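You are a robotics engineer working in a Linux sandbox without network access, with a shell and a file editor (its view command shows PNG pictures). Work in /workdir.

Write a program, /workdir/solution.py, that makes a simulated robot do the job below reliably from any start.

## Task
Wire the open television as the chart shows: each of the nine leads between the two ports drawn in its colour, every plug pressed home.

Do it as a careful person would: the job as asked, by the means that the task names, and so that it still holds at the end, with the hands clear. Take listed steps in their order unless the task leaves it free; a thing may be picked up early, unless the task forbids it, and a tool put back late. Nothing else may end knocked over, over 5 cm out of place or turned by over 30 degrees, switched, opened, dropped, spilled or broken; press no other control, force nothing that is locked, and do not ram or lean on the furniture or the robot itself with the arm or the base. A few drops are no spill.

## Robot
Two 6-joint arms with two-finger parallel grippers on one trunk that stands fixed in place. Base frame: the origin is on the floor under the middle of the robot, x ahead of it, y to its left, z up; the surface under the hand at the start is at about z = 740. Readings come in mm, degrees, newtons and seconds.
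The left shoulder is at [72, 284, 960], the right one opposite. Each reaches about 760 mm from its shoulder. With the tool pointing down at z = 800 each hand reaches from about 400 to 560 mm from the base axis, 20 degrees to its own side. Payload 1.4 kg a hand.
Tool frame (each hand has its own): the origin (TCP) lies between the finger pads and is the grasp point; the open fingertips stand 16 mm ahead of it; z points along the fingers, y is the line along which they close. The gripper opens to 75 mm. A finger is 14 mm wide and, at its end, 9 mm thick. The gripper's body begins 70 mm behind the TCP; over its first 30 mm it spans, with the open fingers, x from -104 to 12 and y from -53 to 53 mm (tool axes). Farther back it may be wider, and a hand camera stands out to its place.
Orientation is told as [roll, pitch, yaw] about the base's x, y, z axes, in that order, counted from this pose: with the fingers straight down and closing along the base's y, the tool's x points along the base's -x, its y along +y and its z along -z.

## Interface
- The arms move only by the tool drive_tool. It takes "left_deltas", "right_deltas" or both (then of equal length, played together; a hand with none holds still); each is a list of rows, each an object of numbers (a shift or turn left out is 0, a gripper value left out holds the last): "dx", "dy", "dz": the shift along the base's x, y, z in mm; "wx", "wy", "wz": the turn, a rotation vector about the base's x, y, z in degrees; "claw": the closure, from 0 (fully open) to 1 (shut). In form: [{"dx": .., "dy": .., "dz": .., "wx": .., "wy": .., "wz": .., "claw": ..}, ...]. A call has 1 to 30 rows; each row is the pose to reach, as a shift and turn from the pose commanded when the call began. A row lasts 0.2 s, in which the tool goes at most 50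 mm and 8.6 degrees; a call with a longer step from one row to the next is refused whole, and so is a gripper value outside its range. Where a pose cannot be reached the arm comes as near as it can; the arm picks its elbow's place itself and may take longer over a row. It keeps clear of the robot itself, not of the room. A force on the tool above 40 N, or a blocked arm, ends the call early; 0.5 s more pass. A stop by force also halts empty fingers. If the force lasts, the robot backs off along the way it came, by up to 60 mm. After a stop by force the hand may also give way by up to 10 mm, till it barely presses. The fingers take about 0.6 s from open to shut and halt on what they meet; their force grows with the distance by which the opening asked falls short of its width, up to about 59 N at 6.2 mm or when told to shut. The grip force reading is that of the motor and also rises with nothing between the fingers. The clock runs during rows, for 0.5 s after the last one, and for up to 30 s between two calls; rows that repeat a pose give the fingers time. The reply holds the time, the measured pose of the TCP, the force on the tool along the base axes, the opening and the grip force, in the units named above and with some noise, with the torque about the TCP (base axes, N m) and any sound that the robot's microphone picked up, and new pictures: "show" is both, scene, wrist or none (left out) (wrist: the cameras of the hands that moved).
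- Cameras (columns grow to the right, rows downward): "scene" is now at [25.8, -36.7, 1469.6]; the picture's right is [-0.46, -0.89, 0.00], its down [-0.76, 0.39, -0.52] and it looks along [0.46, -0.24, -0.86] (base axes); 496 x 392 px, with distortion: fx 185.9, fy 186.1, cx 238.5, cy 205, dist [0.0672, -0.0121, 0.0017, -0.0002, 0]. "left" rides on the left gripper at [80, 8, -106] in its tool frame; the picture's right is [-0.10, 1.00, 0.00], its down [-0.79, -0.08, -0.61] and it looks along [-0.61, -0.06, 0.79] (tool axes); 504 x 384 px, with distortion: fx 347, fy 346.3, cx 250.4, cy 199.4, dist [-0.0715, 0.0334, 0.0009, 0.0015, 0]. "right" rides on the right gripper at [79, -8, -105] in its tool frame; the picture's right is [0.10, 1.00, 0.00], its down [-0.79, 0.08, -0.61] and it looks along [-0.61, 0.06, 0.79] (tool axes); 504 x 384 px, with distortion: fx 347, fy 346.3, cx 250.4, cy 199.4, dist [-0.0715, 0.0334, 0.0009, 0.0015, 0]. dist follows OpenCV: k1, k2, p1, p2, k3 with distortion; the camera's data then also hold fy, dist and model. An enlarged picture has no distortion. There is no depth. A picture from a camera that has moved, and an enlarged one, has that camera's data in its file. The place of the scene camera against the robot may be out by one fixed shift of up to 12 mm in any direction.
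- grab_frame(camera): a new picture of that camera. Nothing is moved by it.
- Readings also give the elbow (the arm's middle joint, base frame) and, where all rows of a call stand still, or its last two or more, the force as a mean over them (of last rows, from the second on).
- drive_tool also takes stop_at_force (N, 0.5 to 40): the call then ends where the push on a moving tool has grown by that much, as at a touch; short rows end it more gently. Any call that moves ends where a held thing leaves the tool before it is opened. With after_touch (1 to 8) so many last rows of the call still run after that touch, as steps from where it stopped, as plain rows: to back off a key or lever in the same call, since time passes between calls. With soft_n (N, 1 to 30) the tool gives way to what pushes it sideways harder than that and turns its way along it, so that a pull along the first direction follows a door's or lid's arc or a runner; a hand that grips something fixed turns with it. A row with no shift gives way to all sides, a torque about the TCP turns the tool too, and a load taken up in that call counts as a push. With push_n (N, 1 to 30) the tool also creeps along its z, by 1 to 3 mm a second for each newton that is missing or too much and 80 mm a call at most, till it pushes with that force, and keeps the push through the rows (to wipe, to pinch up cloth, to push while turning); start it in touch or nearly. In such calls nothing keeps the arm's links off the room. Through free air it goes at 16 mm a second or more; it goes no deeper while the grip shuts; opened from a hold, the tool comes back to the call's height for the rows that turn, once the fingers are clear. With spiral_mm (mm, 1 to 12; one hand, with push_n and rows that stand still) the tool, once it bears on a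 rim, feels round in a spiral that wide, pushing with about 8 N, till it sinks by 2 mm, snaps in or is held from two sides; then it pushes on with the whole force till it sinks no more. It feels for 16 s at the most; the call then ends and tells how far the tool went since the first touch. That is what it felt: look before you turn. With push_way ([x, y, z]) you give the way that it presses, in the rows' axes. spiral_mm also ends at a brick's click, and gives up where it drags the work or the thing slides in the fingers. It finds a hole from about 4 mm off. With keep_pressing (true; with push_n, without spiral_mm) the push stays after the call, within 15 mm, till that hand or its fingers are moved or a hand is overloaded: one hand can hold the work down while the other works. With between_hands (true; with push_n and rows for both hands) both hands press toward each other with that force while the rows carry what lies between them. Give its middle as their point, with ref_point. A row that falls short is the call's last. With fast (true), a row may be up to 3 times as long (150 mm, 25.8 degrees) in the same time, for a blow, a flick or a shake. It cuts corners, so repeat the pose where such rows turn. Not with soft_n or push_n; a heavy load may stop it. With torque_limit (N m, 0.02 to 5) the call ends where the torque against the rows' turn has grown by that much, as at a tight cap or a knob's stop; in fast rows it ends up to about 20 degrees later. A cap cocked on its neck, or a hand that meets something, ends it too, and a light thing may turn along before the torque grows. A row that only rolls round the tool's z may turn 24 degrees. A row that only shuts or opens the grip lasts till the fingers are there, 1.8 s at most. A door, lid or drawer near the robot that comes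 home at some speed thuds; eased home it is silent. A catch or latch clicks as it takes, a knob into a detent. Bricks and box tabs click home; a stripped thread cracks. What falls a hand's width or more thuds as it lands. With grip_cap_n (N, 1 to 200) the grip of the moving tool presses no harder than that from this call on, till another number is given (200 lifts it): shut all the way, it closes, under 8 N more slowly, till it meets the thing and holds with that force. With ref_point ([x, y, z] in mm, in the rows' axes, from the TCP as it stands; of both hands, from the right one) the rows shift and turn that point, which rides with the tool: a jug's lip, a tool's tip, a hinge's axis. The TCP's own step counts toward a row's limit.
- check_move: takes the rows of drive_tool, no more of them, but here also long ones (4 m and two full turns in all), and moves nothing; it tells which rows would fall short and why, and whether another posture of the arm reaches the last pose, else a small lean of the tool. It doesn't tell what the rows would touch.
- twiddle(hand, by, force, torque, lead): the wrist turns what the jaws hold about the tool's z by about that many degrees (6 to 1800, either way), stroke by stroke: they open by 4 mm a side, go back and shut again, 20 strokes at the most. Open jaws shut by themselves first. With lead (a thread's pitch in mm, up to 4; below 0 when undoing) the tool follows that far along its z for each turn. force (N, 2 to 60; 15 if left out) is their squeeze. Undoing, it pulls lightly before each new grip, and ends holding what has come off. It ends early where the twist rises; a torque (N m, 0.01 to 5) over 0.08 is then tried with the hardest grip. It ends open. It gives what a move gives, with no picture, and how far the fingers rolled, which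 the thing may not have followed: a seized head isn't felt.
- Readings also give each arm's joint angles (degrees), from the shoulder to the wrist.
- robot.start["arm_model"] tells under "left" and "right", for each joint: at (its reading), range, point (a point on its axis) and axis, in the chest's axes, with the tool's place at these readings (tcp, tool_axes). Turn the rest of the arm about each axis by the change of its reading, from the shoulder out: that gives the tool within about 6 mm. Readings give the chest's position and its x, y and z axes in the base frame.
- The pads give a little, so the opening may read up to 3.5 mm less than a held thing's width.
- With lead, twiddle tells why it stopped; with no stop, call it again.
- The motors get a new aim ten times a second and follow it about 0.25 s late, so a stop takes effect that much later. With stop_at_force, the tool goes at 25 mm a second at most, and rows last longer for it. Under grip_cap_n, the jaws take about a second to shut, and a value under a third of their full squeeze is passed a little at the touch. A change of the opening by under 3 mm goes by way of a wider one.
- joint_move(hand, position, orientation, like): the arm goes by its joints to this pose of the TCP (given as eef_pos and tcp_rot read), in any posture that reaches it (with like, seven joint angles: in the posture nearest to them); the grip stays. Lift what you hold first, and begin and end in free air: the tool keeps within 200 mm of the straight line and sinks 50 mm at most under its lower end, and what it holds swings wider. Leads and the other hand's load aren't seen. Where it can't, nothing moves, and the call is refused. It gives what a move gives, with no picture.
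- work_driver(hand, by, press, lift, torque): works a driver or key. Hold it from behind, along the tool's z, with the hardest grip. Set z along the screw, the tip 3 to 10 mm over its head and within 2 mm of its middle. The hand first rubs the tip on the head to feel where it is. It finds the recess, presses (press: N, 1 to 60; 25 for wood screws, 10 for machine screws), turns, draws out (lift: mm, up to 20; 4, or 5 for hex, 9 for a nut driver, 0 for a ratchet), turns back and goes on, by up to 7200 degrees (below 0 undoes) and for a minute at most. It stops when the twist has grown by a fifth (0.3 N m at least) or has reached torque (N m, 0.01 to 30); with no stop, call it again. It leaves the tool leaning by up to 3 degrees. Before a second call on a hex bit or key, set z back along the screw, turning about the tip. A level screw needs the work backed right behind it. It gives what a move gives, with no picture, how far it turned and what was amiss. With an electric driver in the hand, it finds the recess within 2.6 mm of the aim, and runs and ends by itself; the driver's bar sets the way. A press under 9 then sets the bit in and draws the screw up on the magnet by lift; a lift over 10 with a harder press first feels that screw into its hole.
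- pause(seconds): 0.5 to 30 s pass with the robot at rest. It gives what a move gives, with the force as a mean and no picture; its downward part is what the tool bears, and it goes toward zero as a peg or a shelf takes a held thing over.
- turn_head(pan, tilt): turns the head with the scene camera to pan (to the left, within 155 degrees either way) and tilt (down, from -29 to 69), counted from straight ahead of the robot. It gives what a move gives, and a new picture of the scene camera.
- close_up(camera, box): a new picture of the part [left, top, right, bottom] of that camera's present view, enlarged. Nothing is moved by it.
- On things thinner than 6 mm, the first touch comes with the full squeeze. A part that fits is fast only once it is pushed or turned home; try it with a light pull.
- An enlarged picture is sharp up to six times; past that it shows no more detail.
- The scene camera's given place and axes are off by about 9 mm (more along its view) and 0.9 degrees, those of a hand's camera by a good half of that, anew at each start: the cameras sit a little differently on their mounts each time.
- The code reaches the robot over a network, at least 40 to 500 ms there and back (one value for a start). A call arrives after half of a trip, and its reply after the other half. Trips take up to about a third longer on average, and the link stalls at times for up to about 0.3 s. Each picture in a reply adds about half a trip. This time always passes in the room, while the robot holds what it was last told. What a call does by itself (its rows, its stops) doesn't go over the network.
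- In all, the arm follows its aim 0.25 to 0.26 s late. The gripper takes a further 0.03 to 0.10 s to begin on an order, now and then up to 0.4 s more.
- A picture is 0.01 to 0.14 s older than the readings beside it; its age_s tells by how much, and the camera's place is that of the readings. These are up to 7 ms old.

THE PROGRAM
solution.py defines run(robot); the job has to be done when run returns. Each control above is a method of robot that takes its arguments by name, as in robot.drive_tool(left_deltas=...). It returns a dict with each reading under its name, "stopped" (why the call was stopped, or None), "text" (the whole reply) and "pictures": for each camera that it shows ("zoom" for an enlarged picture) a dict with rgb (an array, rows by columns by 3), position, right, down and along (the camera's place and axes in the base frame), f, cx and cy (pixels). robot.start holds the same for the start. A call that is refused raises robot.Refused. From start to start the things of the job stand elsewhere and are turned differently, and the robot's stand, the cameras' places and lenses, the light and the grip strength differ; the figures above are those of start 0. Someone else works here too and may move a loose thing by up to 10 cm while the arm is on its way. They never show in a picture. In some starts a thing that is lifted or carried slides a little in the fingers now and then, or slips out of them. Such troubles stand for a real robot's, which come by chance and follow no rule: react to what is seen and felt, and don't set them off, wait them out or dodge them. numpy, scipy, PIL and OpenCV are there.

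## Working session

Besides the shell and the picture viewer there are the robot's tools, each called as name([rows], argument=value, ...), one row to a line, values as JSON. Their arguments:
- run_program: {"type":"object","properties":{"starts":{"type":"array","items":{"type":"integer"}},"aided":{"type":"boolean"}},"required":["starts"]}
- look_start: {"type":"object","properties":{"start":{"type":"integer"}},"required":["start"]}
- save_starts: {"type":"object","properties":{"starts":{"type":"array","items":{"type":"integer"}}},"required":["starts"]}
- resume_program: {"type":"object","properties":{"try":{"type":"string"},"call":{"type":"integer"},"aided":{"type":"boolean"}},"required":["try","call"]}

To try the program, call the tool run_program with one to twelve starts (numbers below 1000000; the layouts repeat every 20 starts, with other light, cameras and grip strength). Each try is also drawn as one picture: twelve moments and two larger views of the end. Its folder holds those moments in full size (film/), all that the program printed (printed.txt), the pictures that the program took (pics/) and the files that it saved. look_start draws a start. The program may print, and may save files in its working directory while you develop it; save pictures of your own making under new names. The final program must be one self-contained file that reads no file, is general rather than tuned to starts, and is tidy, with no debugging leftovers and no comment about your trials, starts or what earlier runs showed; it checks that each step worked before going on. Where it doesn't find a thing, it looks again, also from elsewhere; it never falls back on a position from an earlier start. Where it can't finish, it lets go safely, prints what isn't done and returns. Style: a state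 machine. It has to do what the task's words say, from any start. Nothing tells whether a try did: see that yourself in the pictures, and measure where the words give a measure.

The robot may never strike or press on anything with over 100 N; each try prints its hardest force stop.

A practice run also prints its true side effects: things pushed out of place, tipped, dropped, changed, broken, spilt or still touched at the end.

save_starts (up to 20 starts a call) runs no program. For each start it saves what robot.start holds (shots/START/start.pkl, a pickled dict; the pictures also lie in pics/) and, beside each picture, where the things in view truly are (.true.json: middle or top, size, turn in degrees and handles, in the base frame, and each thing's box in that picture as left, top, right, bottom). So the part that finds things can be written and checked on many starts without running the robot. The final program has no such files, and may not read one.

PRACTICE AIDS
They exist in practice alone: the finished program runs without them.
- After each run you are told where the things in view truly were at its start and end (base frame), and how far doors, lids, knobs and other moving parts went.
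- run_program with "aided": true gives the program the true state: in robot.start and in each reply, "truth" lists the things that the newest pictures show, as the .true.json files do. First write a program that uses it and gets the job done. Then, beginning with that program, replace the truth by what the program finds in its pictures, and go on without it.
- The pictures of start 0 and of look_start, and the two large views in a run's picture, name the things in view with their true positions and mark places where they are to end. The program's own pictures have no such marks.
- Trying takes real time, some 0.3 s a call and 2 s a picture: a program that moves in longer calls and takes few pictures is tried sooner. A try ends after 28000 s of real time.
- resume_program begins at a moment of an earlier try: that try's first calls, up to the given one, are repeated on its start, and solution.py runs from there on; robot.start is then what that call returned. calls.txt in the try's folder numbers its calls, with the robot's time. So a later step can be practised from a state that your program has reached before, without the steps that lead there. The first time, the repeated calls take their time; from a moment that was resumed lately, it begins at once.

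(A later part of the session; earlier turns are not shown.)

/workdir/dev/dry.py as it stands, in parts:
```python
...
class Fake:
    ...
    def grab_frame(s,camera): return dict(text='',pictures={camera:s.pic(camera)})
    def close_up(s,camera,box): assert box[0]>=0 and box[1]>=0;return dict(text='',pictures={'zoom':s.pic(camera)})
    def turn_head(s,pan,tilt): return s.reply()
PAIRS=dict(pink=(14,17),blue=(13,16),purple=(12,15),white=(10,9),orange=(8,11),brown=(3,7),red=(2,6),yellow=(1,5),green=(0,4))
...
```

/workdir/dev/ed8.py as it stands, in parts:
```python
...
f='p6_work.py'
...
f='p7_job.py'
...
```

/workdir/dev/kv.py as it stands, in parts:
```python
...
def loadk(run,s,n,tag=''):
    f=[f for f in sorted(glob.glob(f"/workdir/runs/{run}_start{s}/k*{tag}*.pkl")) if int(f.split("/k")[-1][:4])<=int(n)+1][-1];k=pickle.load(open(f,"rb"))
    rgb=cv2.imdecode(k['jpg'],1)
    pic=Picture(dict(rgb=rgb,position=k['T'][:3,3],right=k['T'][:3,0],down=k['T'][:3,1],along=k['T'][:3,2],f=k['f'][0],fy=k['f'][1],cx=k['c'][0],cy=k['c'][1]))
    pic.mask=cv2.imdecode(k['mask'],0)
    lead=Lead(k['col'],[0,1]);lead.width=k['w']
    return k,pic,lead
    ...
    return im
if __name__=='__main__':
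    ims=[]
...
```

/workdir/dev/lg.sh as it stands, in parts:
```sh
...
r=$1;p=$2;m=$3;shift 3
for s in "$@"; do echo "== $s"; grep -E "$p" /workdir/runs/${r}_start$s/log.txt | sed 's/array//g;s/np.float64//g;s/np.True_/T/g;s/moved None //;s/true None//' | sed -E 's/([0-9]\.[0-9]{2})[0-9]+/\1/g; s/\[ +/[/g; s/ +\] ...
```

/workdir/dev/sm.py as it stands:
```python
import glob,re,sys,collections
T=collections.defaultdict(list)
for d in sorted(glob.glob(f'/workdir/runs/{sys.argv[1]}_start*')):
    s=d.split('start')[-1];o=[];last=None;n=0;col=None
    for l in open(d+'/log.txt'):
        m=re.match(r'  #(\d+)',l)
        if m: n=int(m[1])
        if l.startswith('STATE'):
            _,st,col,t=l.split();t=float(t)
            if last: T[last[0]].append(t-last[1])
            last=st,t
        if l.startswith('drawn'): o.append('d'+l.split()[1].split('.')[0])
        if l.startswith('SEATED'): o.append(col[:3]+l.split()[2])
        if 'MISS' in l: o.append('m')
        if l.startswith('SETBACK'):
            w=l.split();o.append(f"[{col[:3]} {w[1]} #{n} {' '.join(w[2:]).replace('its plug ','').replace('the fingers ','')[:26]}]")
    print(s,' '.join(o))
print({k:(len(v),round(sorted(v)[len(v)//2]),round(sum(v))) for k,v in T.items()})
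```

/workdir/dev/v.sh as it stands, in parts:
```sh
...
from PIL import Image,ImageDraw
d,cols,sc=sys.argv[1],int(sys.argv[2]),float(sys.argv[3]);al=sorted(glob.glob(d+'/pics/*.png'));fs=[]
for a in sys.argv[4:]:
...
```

run_program(starts=[0,2,3,4,5,7,9,11,12,13], aided=true)

```text
start 0: the program ran to its end; ended at 641 s after 273 calls; force stops 0; side effects: tw yellow a is still touched; tw yellow lead is still touched; picture: runs/055_start0/film.png
truly, at the start (base frame, mm): yellow lead middle [388.0, -165.0, 746.0]; yellow plug middle [275.0, -165.0, 748.0], turned -90.0 degrees; yellow plug middle [501.0, -165.0, 748.0], turned -90.0 degrees; blue lead middle [388.0, -200.0, 746.0]; blue plug middle [275.0, -200.0, 748.0], turned -90.0 degrees; blue plug middle [501.0, -200.0, 748.0], turned -90.0 degrees; brown lead middle [388.0, -235.0, 746.0]; brown plug middle [275.0, -235.0, 748.0], turned -90.0 degrees; brown plug middle [501.0, -235.0, 748.0], turned -90.0 degrees; green lead middle [388.0, -270.0, 746.0]; green plug middle [275.0, -270.0, 748.0], turned -90.0 degrees; green plug middle [501.0, -270.0, 748.0], turned -90.0 degrees; white lead middle [388.0, -305.0, 746.0]; white plug middle [275.0, -305.0, 748.0], turned -90.0 degrees; white plug middle [501.0, -305.0, 748.0], turned -90.0 degrees; pink lead middle [388.0, -340.0, 746.0]
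truly, at the end (base frame, mm): yellow lead middle [370.0, -11.0, 1194.0]; yellow plug middle [360.0, -18.0, 1243.0], turned -43.0 degrees; yellow plug middle [370.0, -22.0, 1094.0], turned -27.0 degrees; blue lead middle [352.0, -202.0, 746.0]; blue plug middle [239.0, -198.0, 748.0], turned -94.0 degrees; blue plug middle [465.0, -201.0, 748.0], turned -90.0 degrees; brown lead middle [351.0, -234.0, 746.0]; brown plug middle [238.0, -233.0, 748.0], turned -91.0 degrees; brown plug middle [464.0, -236.0, 748.0], turned -91.0 degrees; green lead middle [350.0, -269.0, 746.0]; green plug middle [237.0, -268.0, 748.0], turned -91.0 degrees; green plug middle [463.0, -270.0, 748.0], turned -91.0 degrees; white lead middle [350.0, -304.0, 746.0]; white plug middle [237.0, -303.0, 748.0], turned -91.0 degrees; white plug middle [463.0, -305.0, 748.0], turned -91.0 degrees; pink lead middle [350.0, -339.0, 746.0]
time cap

start 2: the program crashed; ended at 489 s after 224 calls; force stops 0; side effects: tw orange b is still touched; picture: runs/055_start2/film.png
truly, at the start (base frame, mm): yellow lead middle [391.0, -218.0, 746.0]; yellow plug middle [278.0, -211.0, 748.0], turned -94.0 degrees; yellow plug middle [504.0, -226.0, 748.0], turned -94.0 degrees; blue lead middle [389.0, -253.0, 746.0]; blue plug middle [276.0, -246.0, 748.0], turned -94.0 degrees; blue plug middle [501.0, -261.0, 748.0], turned -94.0 degrees; brown lead middle [386.0, -288.0, 746.0]; brown plug middle [274.0, -280.0, 748.0], turned -94.0 degrees; brown plug middle [499.0, -296.0, 748.0], turned -94.0 degrees; green lead middle [384.0, -323.0, 746.0]; green plug middle [271.0, -315.0, 748.0], turned -94.0 degrees; green plug middle [497.0, -331.0, 748.0], turned -94.0 degrees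; white lead middle [382.0, -358.0, 746.0]; white plug middle [269.0, -350.0, 748.0], turned -94.0 degrees; white plug middle [494.0, -366.0, 748.0], turned -94.0 degrees; pink lead middle [379.0, -393.0, 746.0]
truly, at the end (base frame, mm): yellow lead middle [349.0, -216.0, 746.0]; yellow plug middle [236.0, -208.0, 748.0], turned -94.0 degrees; yellow plug middle [462.0, -223.0, 748.0], turned -94.0 degrees; blue lead middle [347.0, -251.0, 746.0]; blue plug middle [234.0, -243.0, 748.0], turned -94.0 degrees; blue plug middle [459.0, -259.0, 748.0], turned -94.0 degrees; brown lead middle [344.0, -286.0, 746.0]; brown plug middle [232.0, -278.0, 748.0], turned -94.0 degrees; green lead middle [342.0, -320.0, 746.0]; green plug middle [229.0, -313.0, 748.0], turned -94.0 degrees; white lead middle [339.0, -356.0, 746.0]; white plug middle [227.0, -348.0, 748.0], turned -94.0 degrees; white plug middle [452.0, -364.0, 748.0], turned -94.0 degrees; pink lead middle [337.0, -391.0, 746.0]; pink plug middle [224.0, -383.0, 748.0], turned -94.0 degrees; pink plug middle [449.0, -399.0, 748.0], turned -94.0 degrees
Traceback (most recent call last):
  File "solution.py", line 2005, in run
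    try: Job(robot).run()
         ~~~~~~~~~~~~~~^^
  File "solution.py", line 1659, in run
    state = state()
  File "solution.py", line 1882, in hand_over
    hold = held_at(best_angle(left, lead.free, LIKED_ANGLE + 3))
                                    ^^^^^^^^^
  File "solution.py", line 496, in free
    return next(socket for socket in self.sockets if socket not in self.seated)
StopIteration

start 3: the program ran to its end; ended at 647 s after 257 calls; force stops 0; side effects: tw purple a is still touched; picture: runs/055_start3/film.png
truly, at the start (base frame, mm): yellow lead middle [382.0, -165.0, 746.0]; yellow plug middle [269.0, -174.0, 748.0], turned -86.0 degrees; yellow plug middle [494.0, -157.0, 748.0], turned -86.0 degrees; blue lead middle [384.0, -200.0, 746.0]; blue plug middle [272.0, -209.0, 748.0], turned -86.0 degrees; blue plug middle [497.0, -191.0, 748.0], turned -86.0 degrees; brown lead middle [387.0, -235.0, 746.0]; brown plug middle [274.0, -244.0, 748.0], turned -86.0 degrees; brown plug middle [500.0, -226.0, 748.0], turned -86.0 degrees; green lead middle [390.0, -270.0, 746.0]; green plug middle [277.0, -278.0, 748.0], turned -86.0 degrees; green plug middle [502.0, -261.0, 748.0], turned -86.0 degrees; white lead middle [392.0, -305.0, 746.0]; white plug middle [280.0, -313.0, 748.0], turned -86.0 degrees; white plug middle [505.0, -296.0, 748.0], turned -86.0 degrees; pink lead middle [395.0, -340.0, 746.0]
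truly, at the end (base frame, mm): yellow lead middle [337.0, -169.0, 746.0]; yellow plug middle [224.0, -179.0, 748.0], turned -85.0 degrees; blue lead middle [340.0, -204.0, 746.0]; blue plug middle [227.0, -213.0, 748.0], turned -85.0 degrees; blue plug middle [453.0, -194.0, 748.0], turned -85.0 degrees; brown lead middle [343.0, -239.0, 746.0]; brown plug middle [230.0, -249.0, 748.0], turned -85.0 degrees; brown plug middle [456.0, -229.0, 748.0], turned -85.0 degrees; green lead middle [346.0, -274.0, 746.0]; green plug middle [233.0, -284.0, 748.0], turned -85.0 degrees; white lead middle [349.0, -309.0, 746.0]; white plug middle [237.0, -319.0, 748.0], turned -85.0 degrees; white plug middle [462.0, -299.0, 748.0], turned -85.0 degrees; pink lead middle [352.0, -344.0, 746.0]; pink plug middle [240.0, -354.0, 748.0], turned -85.0 degrees; purple lead middle [339.0, -5.0, 1156.0]
time cap

start 4: the program ran to its end; ended at 585 s after 291 calls; force stops 0; side effects: none; picture: runs/055_start4/film.png
truly, at the start (base frame, mm): yellow lead middle [350.0, -215.0, 746.0]; yellow plug middle [237.0, -212.0, 748.0], turned -92.0 degrees; blue lead middle [349.0, -250.0, 746.0]; blue plug middle [236.0, -247.0, 748.0], turned -92.0 degrees; blue plug middle [462.0, -253.0, 748.0], turned -92.0 degrees; brown lead middle [348.0, -285.0, 746.0]; brown plug middle [235.0, -282.0, 748.0], turned -92.0 degrees; brown plug middle [461.0, -288.0, 748.0], turned -92.0 degrees; green lead middle [347.0, -320.0, 746.0]; green plug middle [234.0, -317.0, 748.0], turned -92.0 degrees; green plug middle [460.0, -323.0, 748.0], turned -92.0 degrees; white lead middle [346.0, -355.0, 746.0]; white plug middle [233.0, -352.0, 748.0], turned -92.0 degrees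; white plug middle [459.0, -358.0, 748.0], turned -92.0 degrees; pink lead middle [345.0, -390.0, 746.0]; pink plug middle [232.0, -387.0, 748.0], turned -92.0 degrees
truly, at the end (base frame, mm): yellow lead middle [315.0, -220.0, 746.0]; yellow plug middle [203.0, -212.0, 748.0], turned -95.0 degrees; yellow plug middle [428.0, -229.0, 748.0], turned -94.0 degrees; blue lead middle [313.0, -255.0, 746.0]; blue plug middle [201.0, -247.0, 748.0], turned -95.0 degrees; blue plug middle [426.0, -263.0, 748.0], turned -94.0 degrees; brown lead middle [311.0, -290.0, 746.0]; brown plug middle [198.0, -282.0, 748.0], turned -95.0 degrees; brown plug middle [424.0, -296.0, 748.0], turned -93.0 degrees; green lead middle [307.0, -325.0, 746.0]; green plug middle [194.0, -317.0, 748.0], turned -94.0 degrees; green plug middle [420.0, -333.0, 748.0], turned -94.0 degrees; white lead middle [306.0, -360.0, 746.0]; white plug middle [194.0, -351.0, 748.0], turned -95.0 degrees; white plug middle [419.0, -367.0, 748.0], turned -93.0 degrees; pink lead middle [304.0, -395.0, 746.0]
Not done: the pink lead has 0 of its 2 plugs in.
Not done: the brown lead has 0 of its 2 plugs in.
Not done: the white lead has 0 of its 2 plugs in.
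Not done: the blue lead has 0 of its 2 plugs in.
Not done: the red lead has 1 of its 2 plugs in.
Not done: the purple lead has 0 of its 2 plugs in.
Not done: the yellow lead has 0 of its 2 plugs in.
Not done: the orange lead has 0 of its 2 plugs in.
Not done: the green lead has 0 of its 2 plugs in.

start 5: the program ran to its end; ended at 642 s after 254 calls; force stops 0; side effects: none; picture: runs/055_start5/film.png
truly, at the start (base frame, mm): yellow lead middle [407.0, -176.0, 746.0]; yellow plug middle [294.0, -169.0, 748.0], turned -93.0 degrees; yellow plug middle [520.0, -182.0, 748.0], turned -93.0 degrees; blue lead middle [405.0, -211.0, 746.0]; blue plug middle [292.0, -204.0, 748.0], turned -93.0 degrees; blue plug middle [518.0, -217.0, 748.0], turned -93.0 degrees; brown lead middle [403.0, -246.0, 746.0]; brown plug middle [290.0, -239.0, 748.0], turned -93.0 degrees; brown plug middle [516.0, -252.0, 748.0], turned -93.0 degrees; green lead middle [401.0, -281.0, 746.0]; green plug middle [288.0, -274.0, 748.0], turned -93.0 degrees; green plug middle [514.0, -287.0, 748.0], turned -93.0 degrees; white lead middle [399.0, -316.0, 746.0]; white plug middle [286.0, -309.0, 748.0], turned -93.0 degrees; white plug middle [512.0, -322.0, 748.0], turned -93.0 degrees; pink lead middle [397.0, -350.0, 746.0]
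truly, at the end (base frame, mm): yellow lead middle [291.0, -109.0, 768.0]; yellow plug middle [323.0, -174.0, 753.0], turned 72.0 degrees; yellow plug middle [348.0, -43.0, 776.0], turned 0.0 degrees; blue lead middle [368.0, -208.0, 746.0]; blue plug middle [255.0, -203.0, 748.0], turned -93.0 degrees; blue plug middle [481.0, -213.0, 748.0], turned -93.0 degrees; brown lead middle [366.0, -243.0, 746.0]; brown plug middle [253.0, -238.0, 748.0], turned -93.0 degrees; brown plug middle [479.0, -248.0, 748.0], turned -93.0 degrees; green lead middle [363.0, -278.0, 746.0]; green plug middle [250.0, -273.0, 748.0], turned -93.0 degrees; green plug middle [476.0, -283.0, 748.0], turned -92.0 degrees; white lead middle [361.0, -313.0, 746.0]; white plug middle [248.0, -308.0, 748.0], turned -93.0 degrees; white plug middle [474.0, -318.0, 748.0], turned -92.0 degrees; pink lead middle [360.0, -348.0, 746.0]
time cap

start 7: the program ran to its end; ended at 645 s after 280 calls; force stops 0; side effects: tw blue a is still touched; tw blue lead is still touched; picture: runs/055_start7/film.png
truly, at the start (base frame, mm): yellow lead middle [346.0, -215.0, 746.0]; yellow plug middle [233.0, -213.0, 748.0], turned -91.0 degrees; yellow plug middle [459.0, -218.0, 748.0], turned -91.0 degrees; blue lead middle [345.0, -250.0, 746.0]; blue plug middle [232.0, -248.0, 748.0], turned -91.0 degrees; blue plug middle [458.0, -253.0, 748.0], turned -91.0 degrees; brown lead middle [344.0, -285.0, 746.0]; brown plug middle [231.0, -283.0, 748.0], turned -91.0 degrees; brown plug middle [457.0, -288.0, 748.0], turned -91.0 degrees; green lead middle [343.0, -320.0, 746.0]; green plug middle [231.0, -318.0, 748.0], turned -91.0 degrees; green plug middle [456.0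, -323.0, 748.0], turned -91.0 degrees; white lead middle [343.0, -355.0, 746.0]; white plug middle [230.0, -353.0, 748.0], turned -91.0 degrees; white plug middle [456.0, -358.0, 748.0], turned -91.0 degrees; pink lead middle [342.0, -390.0, 746.0]
truly, at the end (base frame, mm): yellow lead middle [295.0, -223.0, 746.0]; yellow plug middle [183.0, -217.0, 748.0], turned -94.0 degrees; yellow plug middle [408.0, -226.0, 748.0], turned -91.0 degrees; blue lead middle [376.0, -16.0, 1268.0]; blue plug middle [351.0, -15.0, 1273.0], turned -44.0 degrees; blue plug middle [394.0, -32.0, 1211.0], turned -56.0 degrees; brown lead middle [294.0, -294.0, 746.0]; brown plug middle [181.0, -288.0, 748.0], turned -94.0 degrees; brown plug middle [407.0, -296.0, 748.0], turned -91.0 degrees; green lead middle [293.0, -329.0, 746.0]; green plug middle [406.0, -331.0, 748.0], turned -91.0 degrees; white lead middle [292.0, -364.0, 746.0]; white plug middle [405.0, -366.0, 748.0], turned -91.0 degrees; pink lead middle [292.0, -399.0, 746.0]; pink plug middle [405.0, -401.0, 748.0], turned -91.0 degrees; purple lead middle [291.0, -433.0, 746.0]
time cap

start 9: the program ran to its end; ended at 643 s after 272 calls; force stops 0; side effects: none; picture: runs/055_start9/film.png
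truly, at the start (base frame, mm): yellow lead middle [338.0, -165.0, 746.0]; yellow plug middle [225.0, -165.0, 748.0], turned -90.0 degrees; yellow plug middle [451.0, -165.0, 748.0], turned -90.0 degrees; blue lead middle [338.0, -200.0, 746.0]; blue plug middle [225.0, -200.0, 748.0], turned -90.0 degrees; blue plug middle [451.0, -200.0, 748.0], turned -90.0 degrees; brown lead middle [338.0, -235.0, 746.0]; brown plug middle [225.0, -235.0, 748.0], turned -90.0 degrees; brown plug middle [451.0, -235.0, 748.0], turned -90.0 degrees; green lead middle [338.0, -270.0, 746.0]; green plug middle [225.0, -270.0, 748.0], turned -90.0 degrees; green plug middle [451.0, -270.0, 748.0], turned -90.0 degrees; white lead middle [338.0, -305.0, 746.0]; white plug middle [225.0, -305.0, 748.0], turned -90.0 degrees; white plug middle [451.0, -305.0, 748.0], turned -90.0 degrees; pink lead middle [338.0, -340.0, 746.0]
truly, at the end (base frame, mm): yellow lead middle [280.0, -171.0, 746.0]; yellow plug middle [393.0, -172.0, 748.0], turned -90.0 degrees; blue lead middle [281.0, -206.0, 746.0]; blue plug middle [394.0, -207.0, 748.0], turned -90.0 degrees; brown lead middle [281.0, -241.0, 746.0]; brown plug middle [394.0, -242.0, 748.0], turned -90.0 degrees; green lead middle [280.0, -276.0, 746.0]; green plug middle [393.0, -277.0, 748.0], turned -91.0 degrees; white lead middle [280.0, -311.0, 746.0]; white plug middle [393.0, -312.0, 748.0], turned -91.0 degrees; pink lead middle [279.0, -346.0, 746.0]; pink plug middle [392.0, -347.0, 748.0], turned -91.0 degrees; purple lead middle [279.0, -381.0, 746.0]; purple plug middle [392.0, -382.0, 748.0], turned -91.0 degrees; red lead middle [278.0, -416.0, 746.0]; red plug middle [165.0, -414.0, 748.0], turned -91.0 degrees
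time cap

start 11: the program ran to its end; ended at 648 s after 245 calls; force stops 0; side effects: tw orange a is still touched; picture: runs/055_start11/film.png
truly, at the start (base frame, mm): yellow lead middle [401.0, -225.0, 746.0]; yellow plug middle [289.0, -212.0, 748.0], turned -97.0 degrees; yellow plug middle [513.0, -239.0, 748.0], turned -97.0 degrees; blue lead middle [397.0, -260.0, 746.0]; blue plug middle [284.0, -246.0, 748.0], turned -97.0 degrees; blue plug middle [509.0, -274.0, 748.0], turned -97.0 degrees; brown lead middle [392.0, -295.0, 746.0]; brown plug middle [280.0, -281.0, 748.0], turned -97.0 degrees; brown plug middle [505.0, -308.0, 748.0], turned -97.0 degrees; green lead middle [388.0, -329.0, 746.0]; green plug middle [276.0, -316.0, 748.0], turned -97.0 degrees; green plug middle [500.0, -343.0, 748.0], turned -97.0 degrees; white lead middle [384.0, -364.0, 746.0]; white plug middle [272.0, -351.0, 748.0], turned -97.0 degrees; white plug middle [496.0, -378.0, 748.0], turned -97.0 degrees; pink lead middle [380.0, -399.0, 746.0]
truly, at the end (base frame, mm): yellow lead middle [361.0, -220.0, 746.0]; yellow plug middle [248.0, -207.0, 748.0], turned -97.0 degrees; blue lead middle [356.0, -255.0, 746.0]; blue plug middle [244.0, -242.0, 748.0], turned -97.0 degrees; blue plug middle [469.0, -268.0, 748.0], turned -97.0 degrees; brown lead middle [353.0, -290.0, 746.0]; brown plug middle [240.0, -277.0, 748.0], turned -96.0 degrees; green lead middle [349.0, -324.0, 746.0]; green plug middle [236.0, -312.0, 748.0], turned -96.0 degrees; white lead middle [345.0, -359.0, 746.0]; white plug middle [232.0, -347.0, 748.0], turned -96.0 degrees; white plug middle [457.0, -372.0, 748.0], turned -97.0 degrees; pink lead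 middle [340.0, -394.0, 746.0]; pink plug middle [228.0, -382.0, 748.0], turned -96.0 degrees; purple lead middle [337.0, -429.0, 746.0]; purple plug middle [224.0, -416.0, 748.0], turned -96.0 degrees
time cap

start 12: the program ran to its end; ended at 648 s after 289 calls; force stops 0; side effects: none; picture: runs/055_start12/film.png
truly, at the start (base frame, mm): yellow lead middle [393.0, -123.0, 746.0]; yellow plug middle [281.0, -117.0, 748.0], turned -93.0 degrees; yellow plug middle [506.0, -130.0, 748.0], turned -93.0 degrees; blue lead middle [391.0, -158.0, 746.0]; blue plug middle [278.0, -151.0, 748.0], turned -93.0 degrees; blue plug middle [504.0, -165.0, 748.0], turned -93.0 degrees; brown lead middle [389.0, -193.0, 746.0]; brown plug middle [276.0, -186.0, 748.0], turned -93.0 degrees; brown plug middle [502.0, -200.0, 748.0], turned -93.0 degrees; green lead middle [387.0, -228.0, 746.0]; green plug middle [274.0, -221.0, 748.0], turned -93.0 degrees; green plug middle [500.0, -235.0, 748.0], turned -93.0 degrees; white lead middle [385.0, -263.0, 746.0]; white plug middle [272.0, -256.0, 748.0], turned -93.0 degrees; white plug middle [498.0, -270.0, 748.0], turned -93.0 degrees; pink lead middle [383.0, -298.0, 746.0]
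truly, at the end (base frame, mm): yellow lead middle [340.0, -119.0, 746.0]; yellow plug middle [227.0, -114.0, 748.0], turned -93.0 degrees; yellow plug middle [453.0, -125.0, 748.0], turned -93.0 degrees; blue lead middle [339.0, -154.0, 746.0]; blue plug middle [226.0, -149.0, 748.0], turned -93.0 degrees; blue plug middle [451.0, -160.0, 748.0], turned -93.0 degrees; brown lead middle [337.0, -189.0, 746.0]; brown plug middle [224.0, -183.0, 748.0], turned -93.0 degrees; brown plug middle [450.0, -195.0, 748.0], turned -93.0 degrees; green lead middle [336.0, -224.0, 746.0]; green plug middle [223.0, -218.0, 748.0], turned -93.0 degrees; green plug middle [448.0, -230.0, 748.0], turned -93.0 degrees; white lead middle [334.0, -259.0, 746.0]; white plug middle [221.0, -254.0, 748.0], turned -93.0 degrees; white plug middle [447.0, -264.0, 748.0], turned -93.0 degrees; pink lead middle [333.0, -294.0, 746.0]
time cap

start 13: the program ran to its end; ended at 649 s after 294 calls; force stops 0; side effects: none; picture: runs/055_start13/film.png
truly, at the start (base frame, mm): yellow lead middle [340.0, -167.0, 746.0]; yellow plug middle [227.0, -167.0, 748.0], turned -90.0 degrees; yellow plug middle [453.0, -168.0, 748.0], turned -90.0 degrees; blue lead middle [340.0, -202.0, 746.0]; blue plug middle [227.0, -202.0, 748.0], turned -90.0 degrees; blue plug middle [453.0, -203.0, 748.0], turned -90.0 degrees; brown lead middle [340.0, -237.0, 746.0]; brown plug middle [227.0, -237.0, 748.0], turned -90.0 degrees; brown plug middle [453.0, -238.0, 748.0], turned -90.0 degrees; green lead middle [340.0, -272.0, 746.0]; green plug middle [227.0, -272.0, 748.0], turned -90.0 degrees; green plug middle [453.0, -273.0, 748.0], turned -90.0 degrees; white lead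 middle [340.0, -307.0, 746.0]; white plug middle [227.0, -307.0, 748.0], turned -90.0 degrees; white plug middle [453.0, -308.0, 748.0], turned -90.0 degrees; pink lead middle [340.0, -342.0, 746.0]
truly, at the end (base frame, mm): yellow lead middle [299.0, -171.0, 746.0]; yellow plug middle [186.0, -169.0, 748.0], turned -91.0 degrees; yellow plug middle [412.0, -173.0, 748.0], turned -91.0 degrees; blue lead middle [299.0, -206.0, 746.0]; blue plug middle [186.0, -204.0, 748.0], turned -91.0 degrees; blue plug middle [412.0, -208.0, 748.0], turned -91.0 degrees; brown lead middle [299.0, -241.0, 746.0]; brown plug middle [186.0, -239.0, 748.0], turned -91.0 degrees; brown plug middle [412.0, -243.0, 748.0], turned -91.0 degrees; green lead middle [300.0, -276.0, 746.0]; green plug middle [187.0, -274.0, 748.0], turned -91.0 degrees; green plug middle [413.0, -277.0, 748.0], turned -91.0 degrees; white lead middle [298.0, -310.0, 746.0]; white plug middle [185.0, -309.0, 748.0], turned -91.0 degrees; white plug middle [411.0, -312.0, 748.0], turned -91.0 degrees; pink lead middle [297.0, -346.0, 746.0]
time cap
```

```bash
cd /workdir/dev; python sm.py 055 | cut -c1-520
```

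```text
0 d0 d17 d39 yel1 yel5 [yel out #135 yellow 5 0.0] [yel straighten #191 isn't where it should be] [yel take #208 isn't where it should be] [yel straighten #230 isn't where it should be] [yel take #247 isn't where it should be] [yel straighten #269 isn't where it should be]
11 d0 d39 ora8 ora11 [ora out #128 orange 11 0.61] [ora take #195 isn't where it should be] [ora take #205 isn't where it should be]
12 d0 d27 d50 ora8 ora11 [ora out #144 orange 11 0.54] [ora straighten #191 a move was stopped (stoppe] [ora find #198 it isn't to be seen] [ora find #198 it isn't to be seen] [ora find #198 it isn't to be seen] [ora find #198 it isn't to be seen] [ora find #198 it isn't to be seen]
13 d0 d32 d40 pur12 pur15 [pur out #150 purple 15 0.19] [pur straighten #198 a move was stopped (stoppe] [pur pick #217 isn't where it was seen] [pur pick #234 isn't where it was seen] [pur pick #248 isn't where it was seen] [pur pick #262 isn't where it was seen] [pur pick #282 isn't where it was seen]
2 d0 d27 d44 m ora8 m m m m ora11 [ora insert #204 a pose was out of reach]
3 d0 d29 d42 pur12 pur15 [pur out #141 purple 15 0.0] [pur take #203 isn't where it should be] [pur take #213 isn't where it should be]
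4 d0 d25 d38 m red2 [red hand_over #131 a pose was out of reach] red6 [red out #171 red 6 0.0] [red unplug #181 is out of reach] [red unplug #198 isn't where it should be] [red unplug #215 isn't where it should be] [red unplug #232 isn't where it should be] [red unplug #249 isn't where it should be] [red unplug #266 isn't where it should be] [red unplug #283 isn't where it should be]
5 d0 d30 d36 yel1 yel5 [yel out #141 yellow 5 0.0] [yel straighten #189 a move was stopped (stoppe] [yel pick #210 isn't where it was seen] [yel pick #227 isn't where it was seen] [yel pick #241 isn't where it was seen]
7 d0 d31 d48 m blu13 blu16 [blu out #156 blue 16 0.2] [blu straighten #204 a move was stopped (stoppe] [blu take #221 isn't where it should be] [blu straighten #236 a move was stopped (stoppe] [blu take #253 isn't where it should be] [blu straighten #275 isn't where it should be]
9 d0 d19 d58 ora8 ora11 [ora out #140 orange 11 0.21] [ora straighten #195 isn't where it should be] [ora take #212 doesn't stand upright] [ora straighten #228 a move was stopped (stoppe] [ora find #235 it isn't to be seen] [ora find #235 it isn't to be seen]
{'survey': (10, 10, 103), 'draw_tray': (29, 50, 1016), 'choose': (43, 8, 407), 'find': (26, 2, 263), 'pick': (18, 34, 539), 'stand': (17, 14, 228), 'take': (19, 29, 497), 'carry': (10, 9, 92), 'insert': (20, 32, 778), 'hand_over': (11, 26, 284), 'carry_on': (10, 12, 124), 'unplug': (15, 28, 399), 'give': (9, 42, 396), 'resume': (24, 6, 143), 'straighten': (13, 37, 455), 'recover': (44, 5, 224), 'give_up': (1, 0, 0)}
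```

```bash
cd /workdir/dev; for s in 12 0 11; do echo "=== $s"; awk '/STATE straighten/{c++} c==1{print} /STATE (stand|choose)/&&c==1{exit}' ../runs/055_start$s/log.txt | sed 's/\[ */[/g' | tr -s ' ' | cut -c1-210; done
```

```text
=== 12
STATE straighten orange 402.1
 held 182 a -90.8 grip [21.1 -0.9 7.8] moved [0.3 -0.8 -2.2] sh 0.54 tilt 47.0 true None
 #183 r t=409 n=30 [67.2 -56.1 443.5 62.6 -73.6 62.1] F [0.4 0.8 -0.1] w 9.5 
 #184 r t=410 n=1 [67.3 -56.2 443.5 62.5 -73.6 62. ] F [-0.2 -0.3 -1.2] w 9.5 
 #185 l t=415 n=21 [58.3 40.3 378.3 -60.1 -73.2 -62.4] F [-1.6 0.4 -0.9] w 74.9 
 #186 l t=418 n=12 [60.3 10.7 377.4 -60.5 -73.1 -62.3] F [0.8 -0.8 -0.3] w 74.9 
 hung 187 [80.4 -51.1 440.2] tilt 179.01 hd -66.76 moved [-0.3 -11.3 -0.5 0.6 0.2 -0.4] sh 0.67 true None
 #188 l t=421 n=14 [70.3 -54.6 376.7 -60.6 -73. -62.5] F [-0.6 -0.2 -0.1] w 74.9 
 #189 l t=423 n=1 [70.3 -54.3 376.1 -60.6 -72.7 -62.6] F [-1.7 0.1 0.7] w 6.5 
 hang before 190 R [348.4 -18. 1227.1] L [351.4 -17.6 1158.8] []
 #191 l t=426 n=17 [72.3 -54.2 290. -60.6 -76.4 -62.5] F [-0.4 -0.8 -0.2] w 7.3 stopped in row 14 (right hand): the held thing left the tool; the commanded pose is now the measured one
 #191 r t=426 n=17 [71.6 -52.9 465.9 62.5 -70. 61. ] F [-0.3 0. 2. ] w 0.0 stopped in row 14 (right hand): the held thing left the tool; the commanded pose is now the measured one
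SETBACK straighten a move was stopped (stopped in row 14 (right hand): the held thing left the tool; the commanded pose is now the measured one)
STATE recover orange 426.0
 #193 l t=427 n=1 [72. -54.8 293.3 -60.7 -76.7 -62.7] F [0.7 -0.3 0.1] w 57.0 heard: thud, thud
 #194 l t=429 n=5 [59.5 12.4 295.1 -60.6 -76.8 -62.6] F [2.2 -1. 0.6] w 57.0 
 #195 r t=430 n=1 [72.4 -52.7 464.4 62.4 -69.5 60.9] F [1.2 -0.5 0.9] w 49.5 
 #196 r t=432 n=5 [63.6 -120.1 466.1 62.2 -69.5 60.8] F [0.3 0.8 0.8] w 49.5 
STATE choose orange 431.6
=== 0
STATE straighten yellow 394.9
 held 176 a -94.84 grip [19.6 -0.2 9.6] moved [0.6 0.1 -1.1] sh 0.68 tilt 54.1 true 53
 #177 r t=402 n=30 [108.9 -5.2 424.9 56.8 -70.5 63.7] F [-0.2 -0.4 -1.9] w 6.5 
 #178 r t=403 n=1 [108.9 -5.2 424.9 56.8 -70.5 63.7] F [-1.4 0. -0.6] w 6.5 
 #179 l t=408 n=22 [101.9 89. 357.4 -62.8 -74.2 -62.9] F [3. -1.9 1.1] w 74.5 
 #180 l t=411 n=12 [105.2 58.2 357.8 -63.1 -73.9 -63.3] F [-2.5 0.7 -0.2] w 74.5 
 hung 181 [99.6 8.3 429.2] tilt 176.8 hd 165.22 moved [3.8 11.8 6.9 -1.3 -0.3 1.1] sh 0.69 true 28
 #182 l t=415 n=14 [113.9 -4.6 358. -63.1 -74.1 -63.4] F [-1.4 1. -0.5] w 74.5 
 #183 l t=417 n=1 [113.7 -4.7 357.6 -63.1 -73.8 -63.6] F [-1.3 -0.4 0.3] w 3.9 
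 hang before 184 R [347.8 -18.4 1226.8] L [351.2 -16.7 1159. ] [([362.0, -22.0, 1193.0], -5.0, 175), ([359.0, 14.0, 1086.0], -1.0, 25)]
 #185 l t=421 n=17 [122.9 -9.6 287.2 -63.3 -88.8 -64.9] F [1.1 -0.7 10.9] w 3.9 
 #185 r t=421 n=17 [112. -3.8 431.1 57.7 -58.3 58.4] F [-3.8 1.3 -14.9] w 6.5 
 stretched [14. -10.9 -116.8] [1.1 -0.7 10.9] 3.9
 hang taut 186 R [350.8 -16.6 1232.5] L [359.2 -20.7 1088.4] [([362.0, -20.0, 1198.0], -7.0, 166), ([378.0, 1.0, 1047.0], 15.0, 19)]
 #187 l t=423 n=7 [123.8 -8.9 292.3 -63.1 -90.1 -64.8] F [1. -0.1 -2.6] w 3.9 
 #187 r t=423 n=7 [111.3 -4.1 426.8 57.3 -57.1 58.1] F [-2.6 -0.2 -2.6] w 6.5 
 #188 l t=425 n=1 [123.2 -9.5 292. -63.1 -90.1 -64.8] F [-0.5 -0.5 1. ] w 60.4 
 #189 l t=426 n=4 [112.8 57. 280.2 -63.3 -90. -64.8] F [1.7 -1.3 0.4] w 60.4 
 #190 r t=430 n=16 [104.9 -1.6 474.7 31.5 -81.1 36.1] F [-0.5 -0.6 -1.4] w 6.5 
 #191 l t=434 n=16 [72.7 42.7 238.7 -36. -84.7 -36.3] F [0.2 -0.1 0.9] w 33.2 
 close 192 [121.2 24.8 257.9] tilt 7.0 hd -46.35 moved [-22.2 8.7 -36. 7. 0. 0. ] sh 0.0 true 26
SETBACK straighten its plug isn't where it should be
STATE recover yellow 433.8
 #194 l t=442 n=1 [72.5 42.4 238.9 -36.2 -84.6 -36.5] F [-1.2 -0.5 -0.2] w 74.7 
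 #195 l t=443 n=5 [24.2 91.6 242.9 -36.5 -84.7 -36.3] F [0.9 -0.9 0.7] w 74.7 
STATE resume yellow 443.4
 #196 l t=449 n=24 [-129.5 610.4 191.1 2.3 2.6 -4.9] F [0.1 -4.5 -2. ] w 74.7 
 #197 r t=450 n=1 [104.8 -2.2 476.2 31.5 -81.2 36. ] F [-0.5 -0.4 -1.2] w 6.5 
STATE stand yellow 449.7
=== 11
STATE straighten orange 420.1
 held 168 a -96.54 grip [20.8 -0.1 7.9] moved [-1.2 0.2 -1.4] sh 0.72 tilt 57.22 true None
 #169 r t=428 n=30 [38.7 24.4 429.8 57.2 -68.3 64.4] F [-0.9 -0.9 -1.1] w 9.3 
 #170 l t=433 n=22 [27.5 121.8 365. -61.7 -73.8 -61.6] F [2. -0.4 2.5] w 74.3 
 #171 l t=436 n=12 [30.6 90. 363.3 -62.1 -73.6 -62. ] F [-0.1 0.3 0.1] w 74.3 
 hung 172 [40.7 32.2 438.3] tilt 177.93 hd 174.01 moved [2.6 -0.9 11.7 -1.2 -0.5 0.9] sh 0.64 true None
 #173 l t=440 n=14 [41.7 23.2 363.6 -62.3 -73.9 -62.2] F [-0.3 0.4 -0.3] w 74.3 
 #174 l t=442 n=1 [42.2 23.5 363.7 -62.3 -74. -62.1] F [-1.4 1.9 -0.7] w 4.5 
 hang before 175 R [349.4 -16.1 1226.5] L [351.4 -16.1 1160. ] []
 #176 l t=447 n=17 [45.4 20.6 249. -62.7 -78.7 -62.9] F [-0.6 -0.7 3.2] w 4.0 
 #176 r t=447 n=17 [40.5 24.2 475.4 57.1 -65. 62.9] F [-1.4 -0.8 -4.9] w 9.3 
 stretched [5.3 -8.1 -198.5] [-0.6 -0.7 3.2] 4.0
 hang taut 177 R [350.2 -16. 1271.6] L [354.2 -18.5 1045.2] []
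 #178 l t=449 n=3 [46.1 21.3 251. -62.4 -79.2 -63. ] F [1.3 -0.1 -1.1] w 4.0 
 #178 r t=449 n=3 [40.8 24.2 473.9 57.1 -64.7 62.9] F [-2.6 -0.2 -3. ] w 9.3 
 #179 l t=450 n=1 [45.7 21.4 253.5 -62.4 -79.6 -63. ] F [0.9 0.5 -0.3] w 59.7 
 #180 l t=452 n=4 [33.7 90. 246.8 -62.2 -79.7 -62.8] F [1.5 -1.3 -0.3] w 59.7 
 #181 r t=456 n=15 [36. 26.4 481.4 32. -78.7 37.1] F [0.2 -0.4 -0.5] w 9.3 
 #182 l t=460 n=15 [1.8 70.1 243.4 -35.3 -84.9 -35.6] F [0.8 0.2 0. ] w 35.9 
 close 183 [19.9 -1.5 240.5] tilt 27.41 hd -131.87 moved [36.4 -8.3 -13.1 -1.8 27.4 -14.5] sh 0.93 true None
 hang free 183 R [345.7 -13.8 1277.7] L [310.4 30.9 1040. ] []
 twist 13.54 [-15.2 -25.9 -199. ]
 #184 l t=473 n=23 [-201.3 632.2 192.8 2.1 1.1 -3.1] F [-0.7 -3.9 -3.1] w 35.9 
STATE stand orange 472.8
```

```bash
cd /workdir/dev; R=../runs; ls $R/055_start12/pics | grep png | tail -32 | tr '\n' ' '; grep -n "hang \|straighten" $R/055_start{3,5,7,9,13}/log.txt | cut -c1-100 | head -40; sed -n '183,186p;190,191p' $R/055_start0/calls.txt | cut -c1-150
```

```text
291_zoom.png 292_zoom.png 293_scene.png 294_zoom.png 295_zoom.png 296_zoom.png 297_zoom.png 298_scene.png 299_zoom.png 300_zoom.png 301_zoom.png 302_zoom.png 303_zoom.png 304_scene.png 305_zoom.png 306_scene.png 307_zoom.png 308_zoom.png 309_zoom.png 310_zoom.png 311_scene.png 312_zoom.png 313_zoom.png 314_zoom.png 315_zoom.png 316_scene.png 317_zoom.png 318_zoom.png 319_zoom.png 320_zoom.png 321_zoom.png 322_scene.png ../runs/055_start3/log.txt:244:  hang give 161 R [ 368.  -137.4 1178.9] L [ 370.4  -35.  1132. ] []
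../runs/055_start3/log.txt:261:STATE straighten purple 411.2
../runs/055_start3/log.txt:270:  hang before 184 R [ 349.6  -16.1 1228. ] L [ 352.1  -18.1 1159.9] [
../runs/055_start3/log.txt:274:  hang taut 186 R [ 349.9  -16.5 1287.7] L [ 350.2  -18.9 1022.5] []
../runs/055_start3/log.txt:282:  hang free 192 R [ 345.5  -15.7 1277.4] L [ 312.    25.6 1037.3] []
../runs/055_start3/log.txt:321:STATE straighten purple 522.7
../runs/055_start3/log.txt:330:  hang before 228 R [ 349.5  -16.1 1228.3] L [ 351.3  -18.1 1160. ] [
../runs/055_start3/log.txt:334:  hang taut 230 R [ 350.2  -17.2 1271.2] L [ 354.5  -20.2 1046.8] []
../runs/055_start3/log.txt:342:  hang free 236 R [ 346.2  -15.7 1278.5] L [ 312.8   24.2 1038.2] []
../runs/055_start3/log.txt:347:  hang free 239 R [ 343.8  -12.8 1279.4] L [ 301.2   12.2 1039.7] []
../runs/055_start3/log.txt:352:  hang free 242 R [ 343.6  -12.2 1278.6] L [ 296.1   -3.8 1039. ] []
../runs/055_start3/log.txt:363:  hang free 250 R [ 344.3  -14.8 1279.9] L [ 310.8   25.8 1039.6] []
../runs/055_start3/log.txt:368:  hang free 253 R [ 344.7  -13.8 1279.8] L [ 304.4   16.5 1041.1] []
../runs/055_start3/log.txt:373:  hang free 256 R [ 343.4  -10.7 1278.7] L [ 295.1  -11.7 1039.4] []
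../runs/055_start5/log.txt:245:  hang give 162 R [ 369.8 -134.8 1182.3] L [ 368.5  -36.9 1134.9] [([
../runs/055_start5/log.txt:266:STATE straighten yellow 460.7
../runs/055_start5/log.txt:275:  hang before 188 R [ 348.4  -17.3 1225.8] L [ 352.8  -16.7 1159.6] [
../runs/055_start5/log.txt:278:SETBACK straighten a move was stopped (stopped in row 13 (right hand)
../runs/055_start7/log.txt:271:  hang give 176 R [ 369.3 -136.1 1180.4] L [ 367.9  -38.3 1135.3] [([
../runs/055_start7/log.txt:296:STATE straighten blue 435.6
../runs/055_start7/log.txt:305:SETBACK straighten a move was stopped (stopped in row 1 (left hand): 
../runs/055_start7/log.txt:336:STATE straighten blue 513.2
../runs/055_start7/log.txt:344:  hang before 235 R [ 351.5  -15.8 1225.2] L [ 349.8  -19.3 1160.5] [
../runs/055_start7/log.txt:347:SETBACK straighten a move was stopped (stopped in row 9 (left hand): 
../runs/055_start7/log.txt:378:STATE straighten blue 592.8
../runs/055_start7/log.txt:387:  hang before 268 R [ 351.7  -17.1 1225.8] L [ 351.   -18.2 1160.7] [
../runs/055_start7/log.txt:391:  hang taut 270 R [ 349.   -16.1 1287.1] L [ 351.6  -18.  1023.8] [([
../runs/055_start7/log.txt:399:SETBACK straighten its plug isn't where it should be
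../runs/055_start9/log.txt:247:  hang give 161 R [ 365.7 -135.6 1179.9] L [ 367.2  -37.  1135.6] []
../runs/055_start9/log.txt:264:STATE straighten orange 399.0
../runs/055_start9/log.txt:273:  hang before 184 R [ 349.1  -17.4 1225.4] L [ 351.4  -17.8 1162.5] [
../runs/055_start9/log.txt:277:  hang taut 186 R [ 348.6  -17.3 1287.1] L [ 351.5  -18.6 1021.7] []
../runs/055_start9/log.txt:285:  hang free 192 R [ 345.3  -14.5 1276.4] L [ 317.    26.5 1037.4] []
../runs/055_start9/log.txt:291:SETBACK straighten its plug isn't where it should be
../runs/055_start9/log.txt:322:STATE straighten orange 514.1
../runs/055_start9/log.txt:331:  hang before 227 R [ 349.9  -17.6 1230.4] L [ 348.5  -17.8 1156.3] [
../runs/055_start9/log.txt:334:SETBACK straighten a move was stopped (stopped in row 16 (right hand)
../runs/055_start13/log.txt:259:  hang give 171 R [ 367.7 -135.9 1181.5] L [ 367.9  -36.8 1133.9] [(
../runs/055_start13/log.txt:280:STATE straighten purple 428.9
../runs/055_start13/log.txt:289:  hang before 197 R [ 350.1  -17.7 1229. ] L [ 348.8  -17.5 1157.8] 
183 416.7 s drive_tool
184 416.9 s grab_frame
185 421.1 s drive_tool
186 421.2 s grab_frame
190 429.9 s drive_tool
191 433.8 s drive_tool
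```

```bash
cd /workdir/dev; cat > lp.py <<'E'
# lp.py RUN s:call ... -> montage of the pictures taken by those calls
import sys,glob,json,re,cv2,numpy as np
def picof(run,s,n):
    d=f'/workdir/runs/{run}_start{s}';k=0
    calls=[l.split() for l in open(d+'/calls.txt') if l[0].isdigit()]
    idx=[int(c[0]) for c in calls if c[3] in('grab_frame','close_up','turn_head')]
    fs=[f for f in sorted(glob.glob(d+'/pics/*.png')) if not f.split('/')[-1].startswith('000')]
    return fs[[i for i,v in enumerate(idx) if v<=n][-1]]
if __name__=='__main__':
    ims=[]
    for a in sys.argv[2:]:
        s,n=a.split(':');f=picof(sys.argv[1],s,int(n));im=cv2.resize(cv2.imread(f),(378,288),interpolation=cv2.INTER_AREA);cv2.putText(im,a+' '+f.split('/')[-1],(4,16),0,.5,(0,255,255),1,cv2.LINE_AA);ims.append(im)
    while len(ims)%4: ims.append(0*ims[0])
    cv2.imwrite('a.png',np.vstack([np.hstack(ims[i:i+4]) for i in range(0,len(ims),4)]))
E
python lp.py 055 12:187 12:190 0:181 0:184 0:186 11:175 11:177 11:183 3:184 3:186 7:235 5:188 13:197 9:184 9:186 9:227
```

```text
(no output)
```

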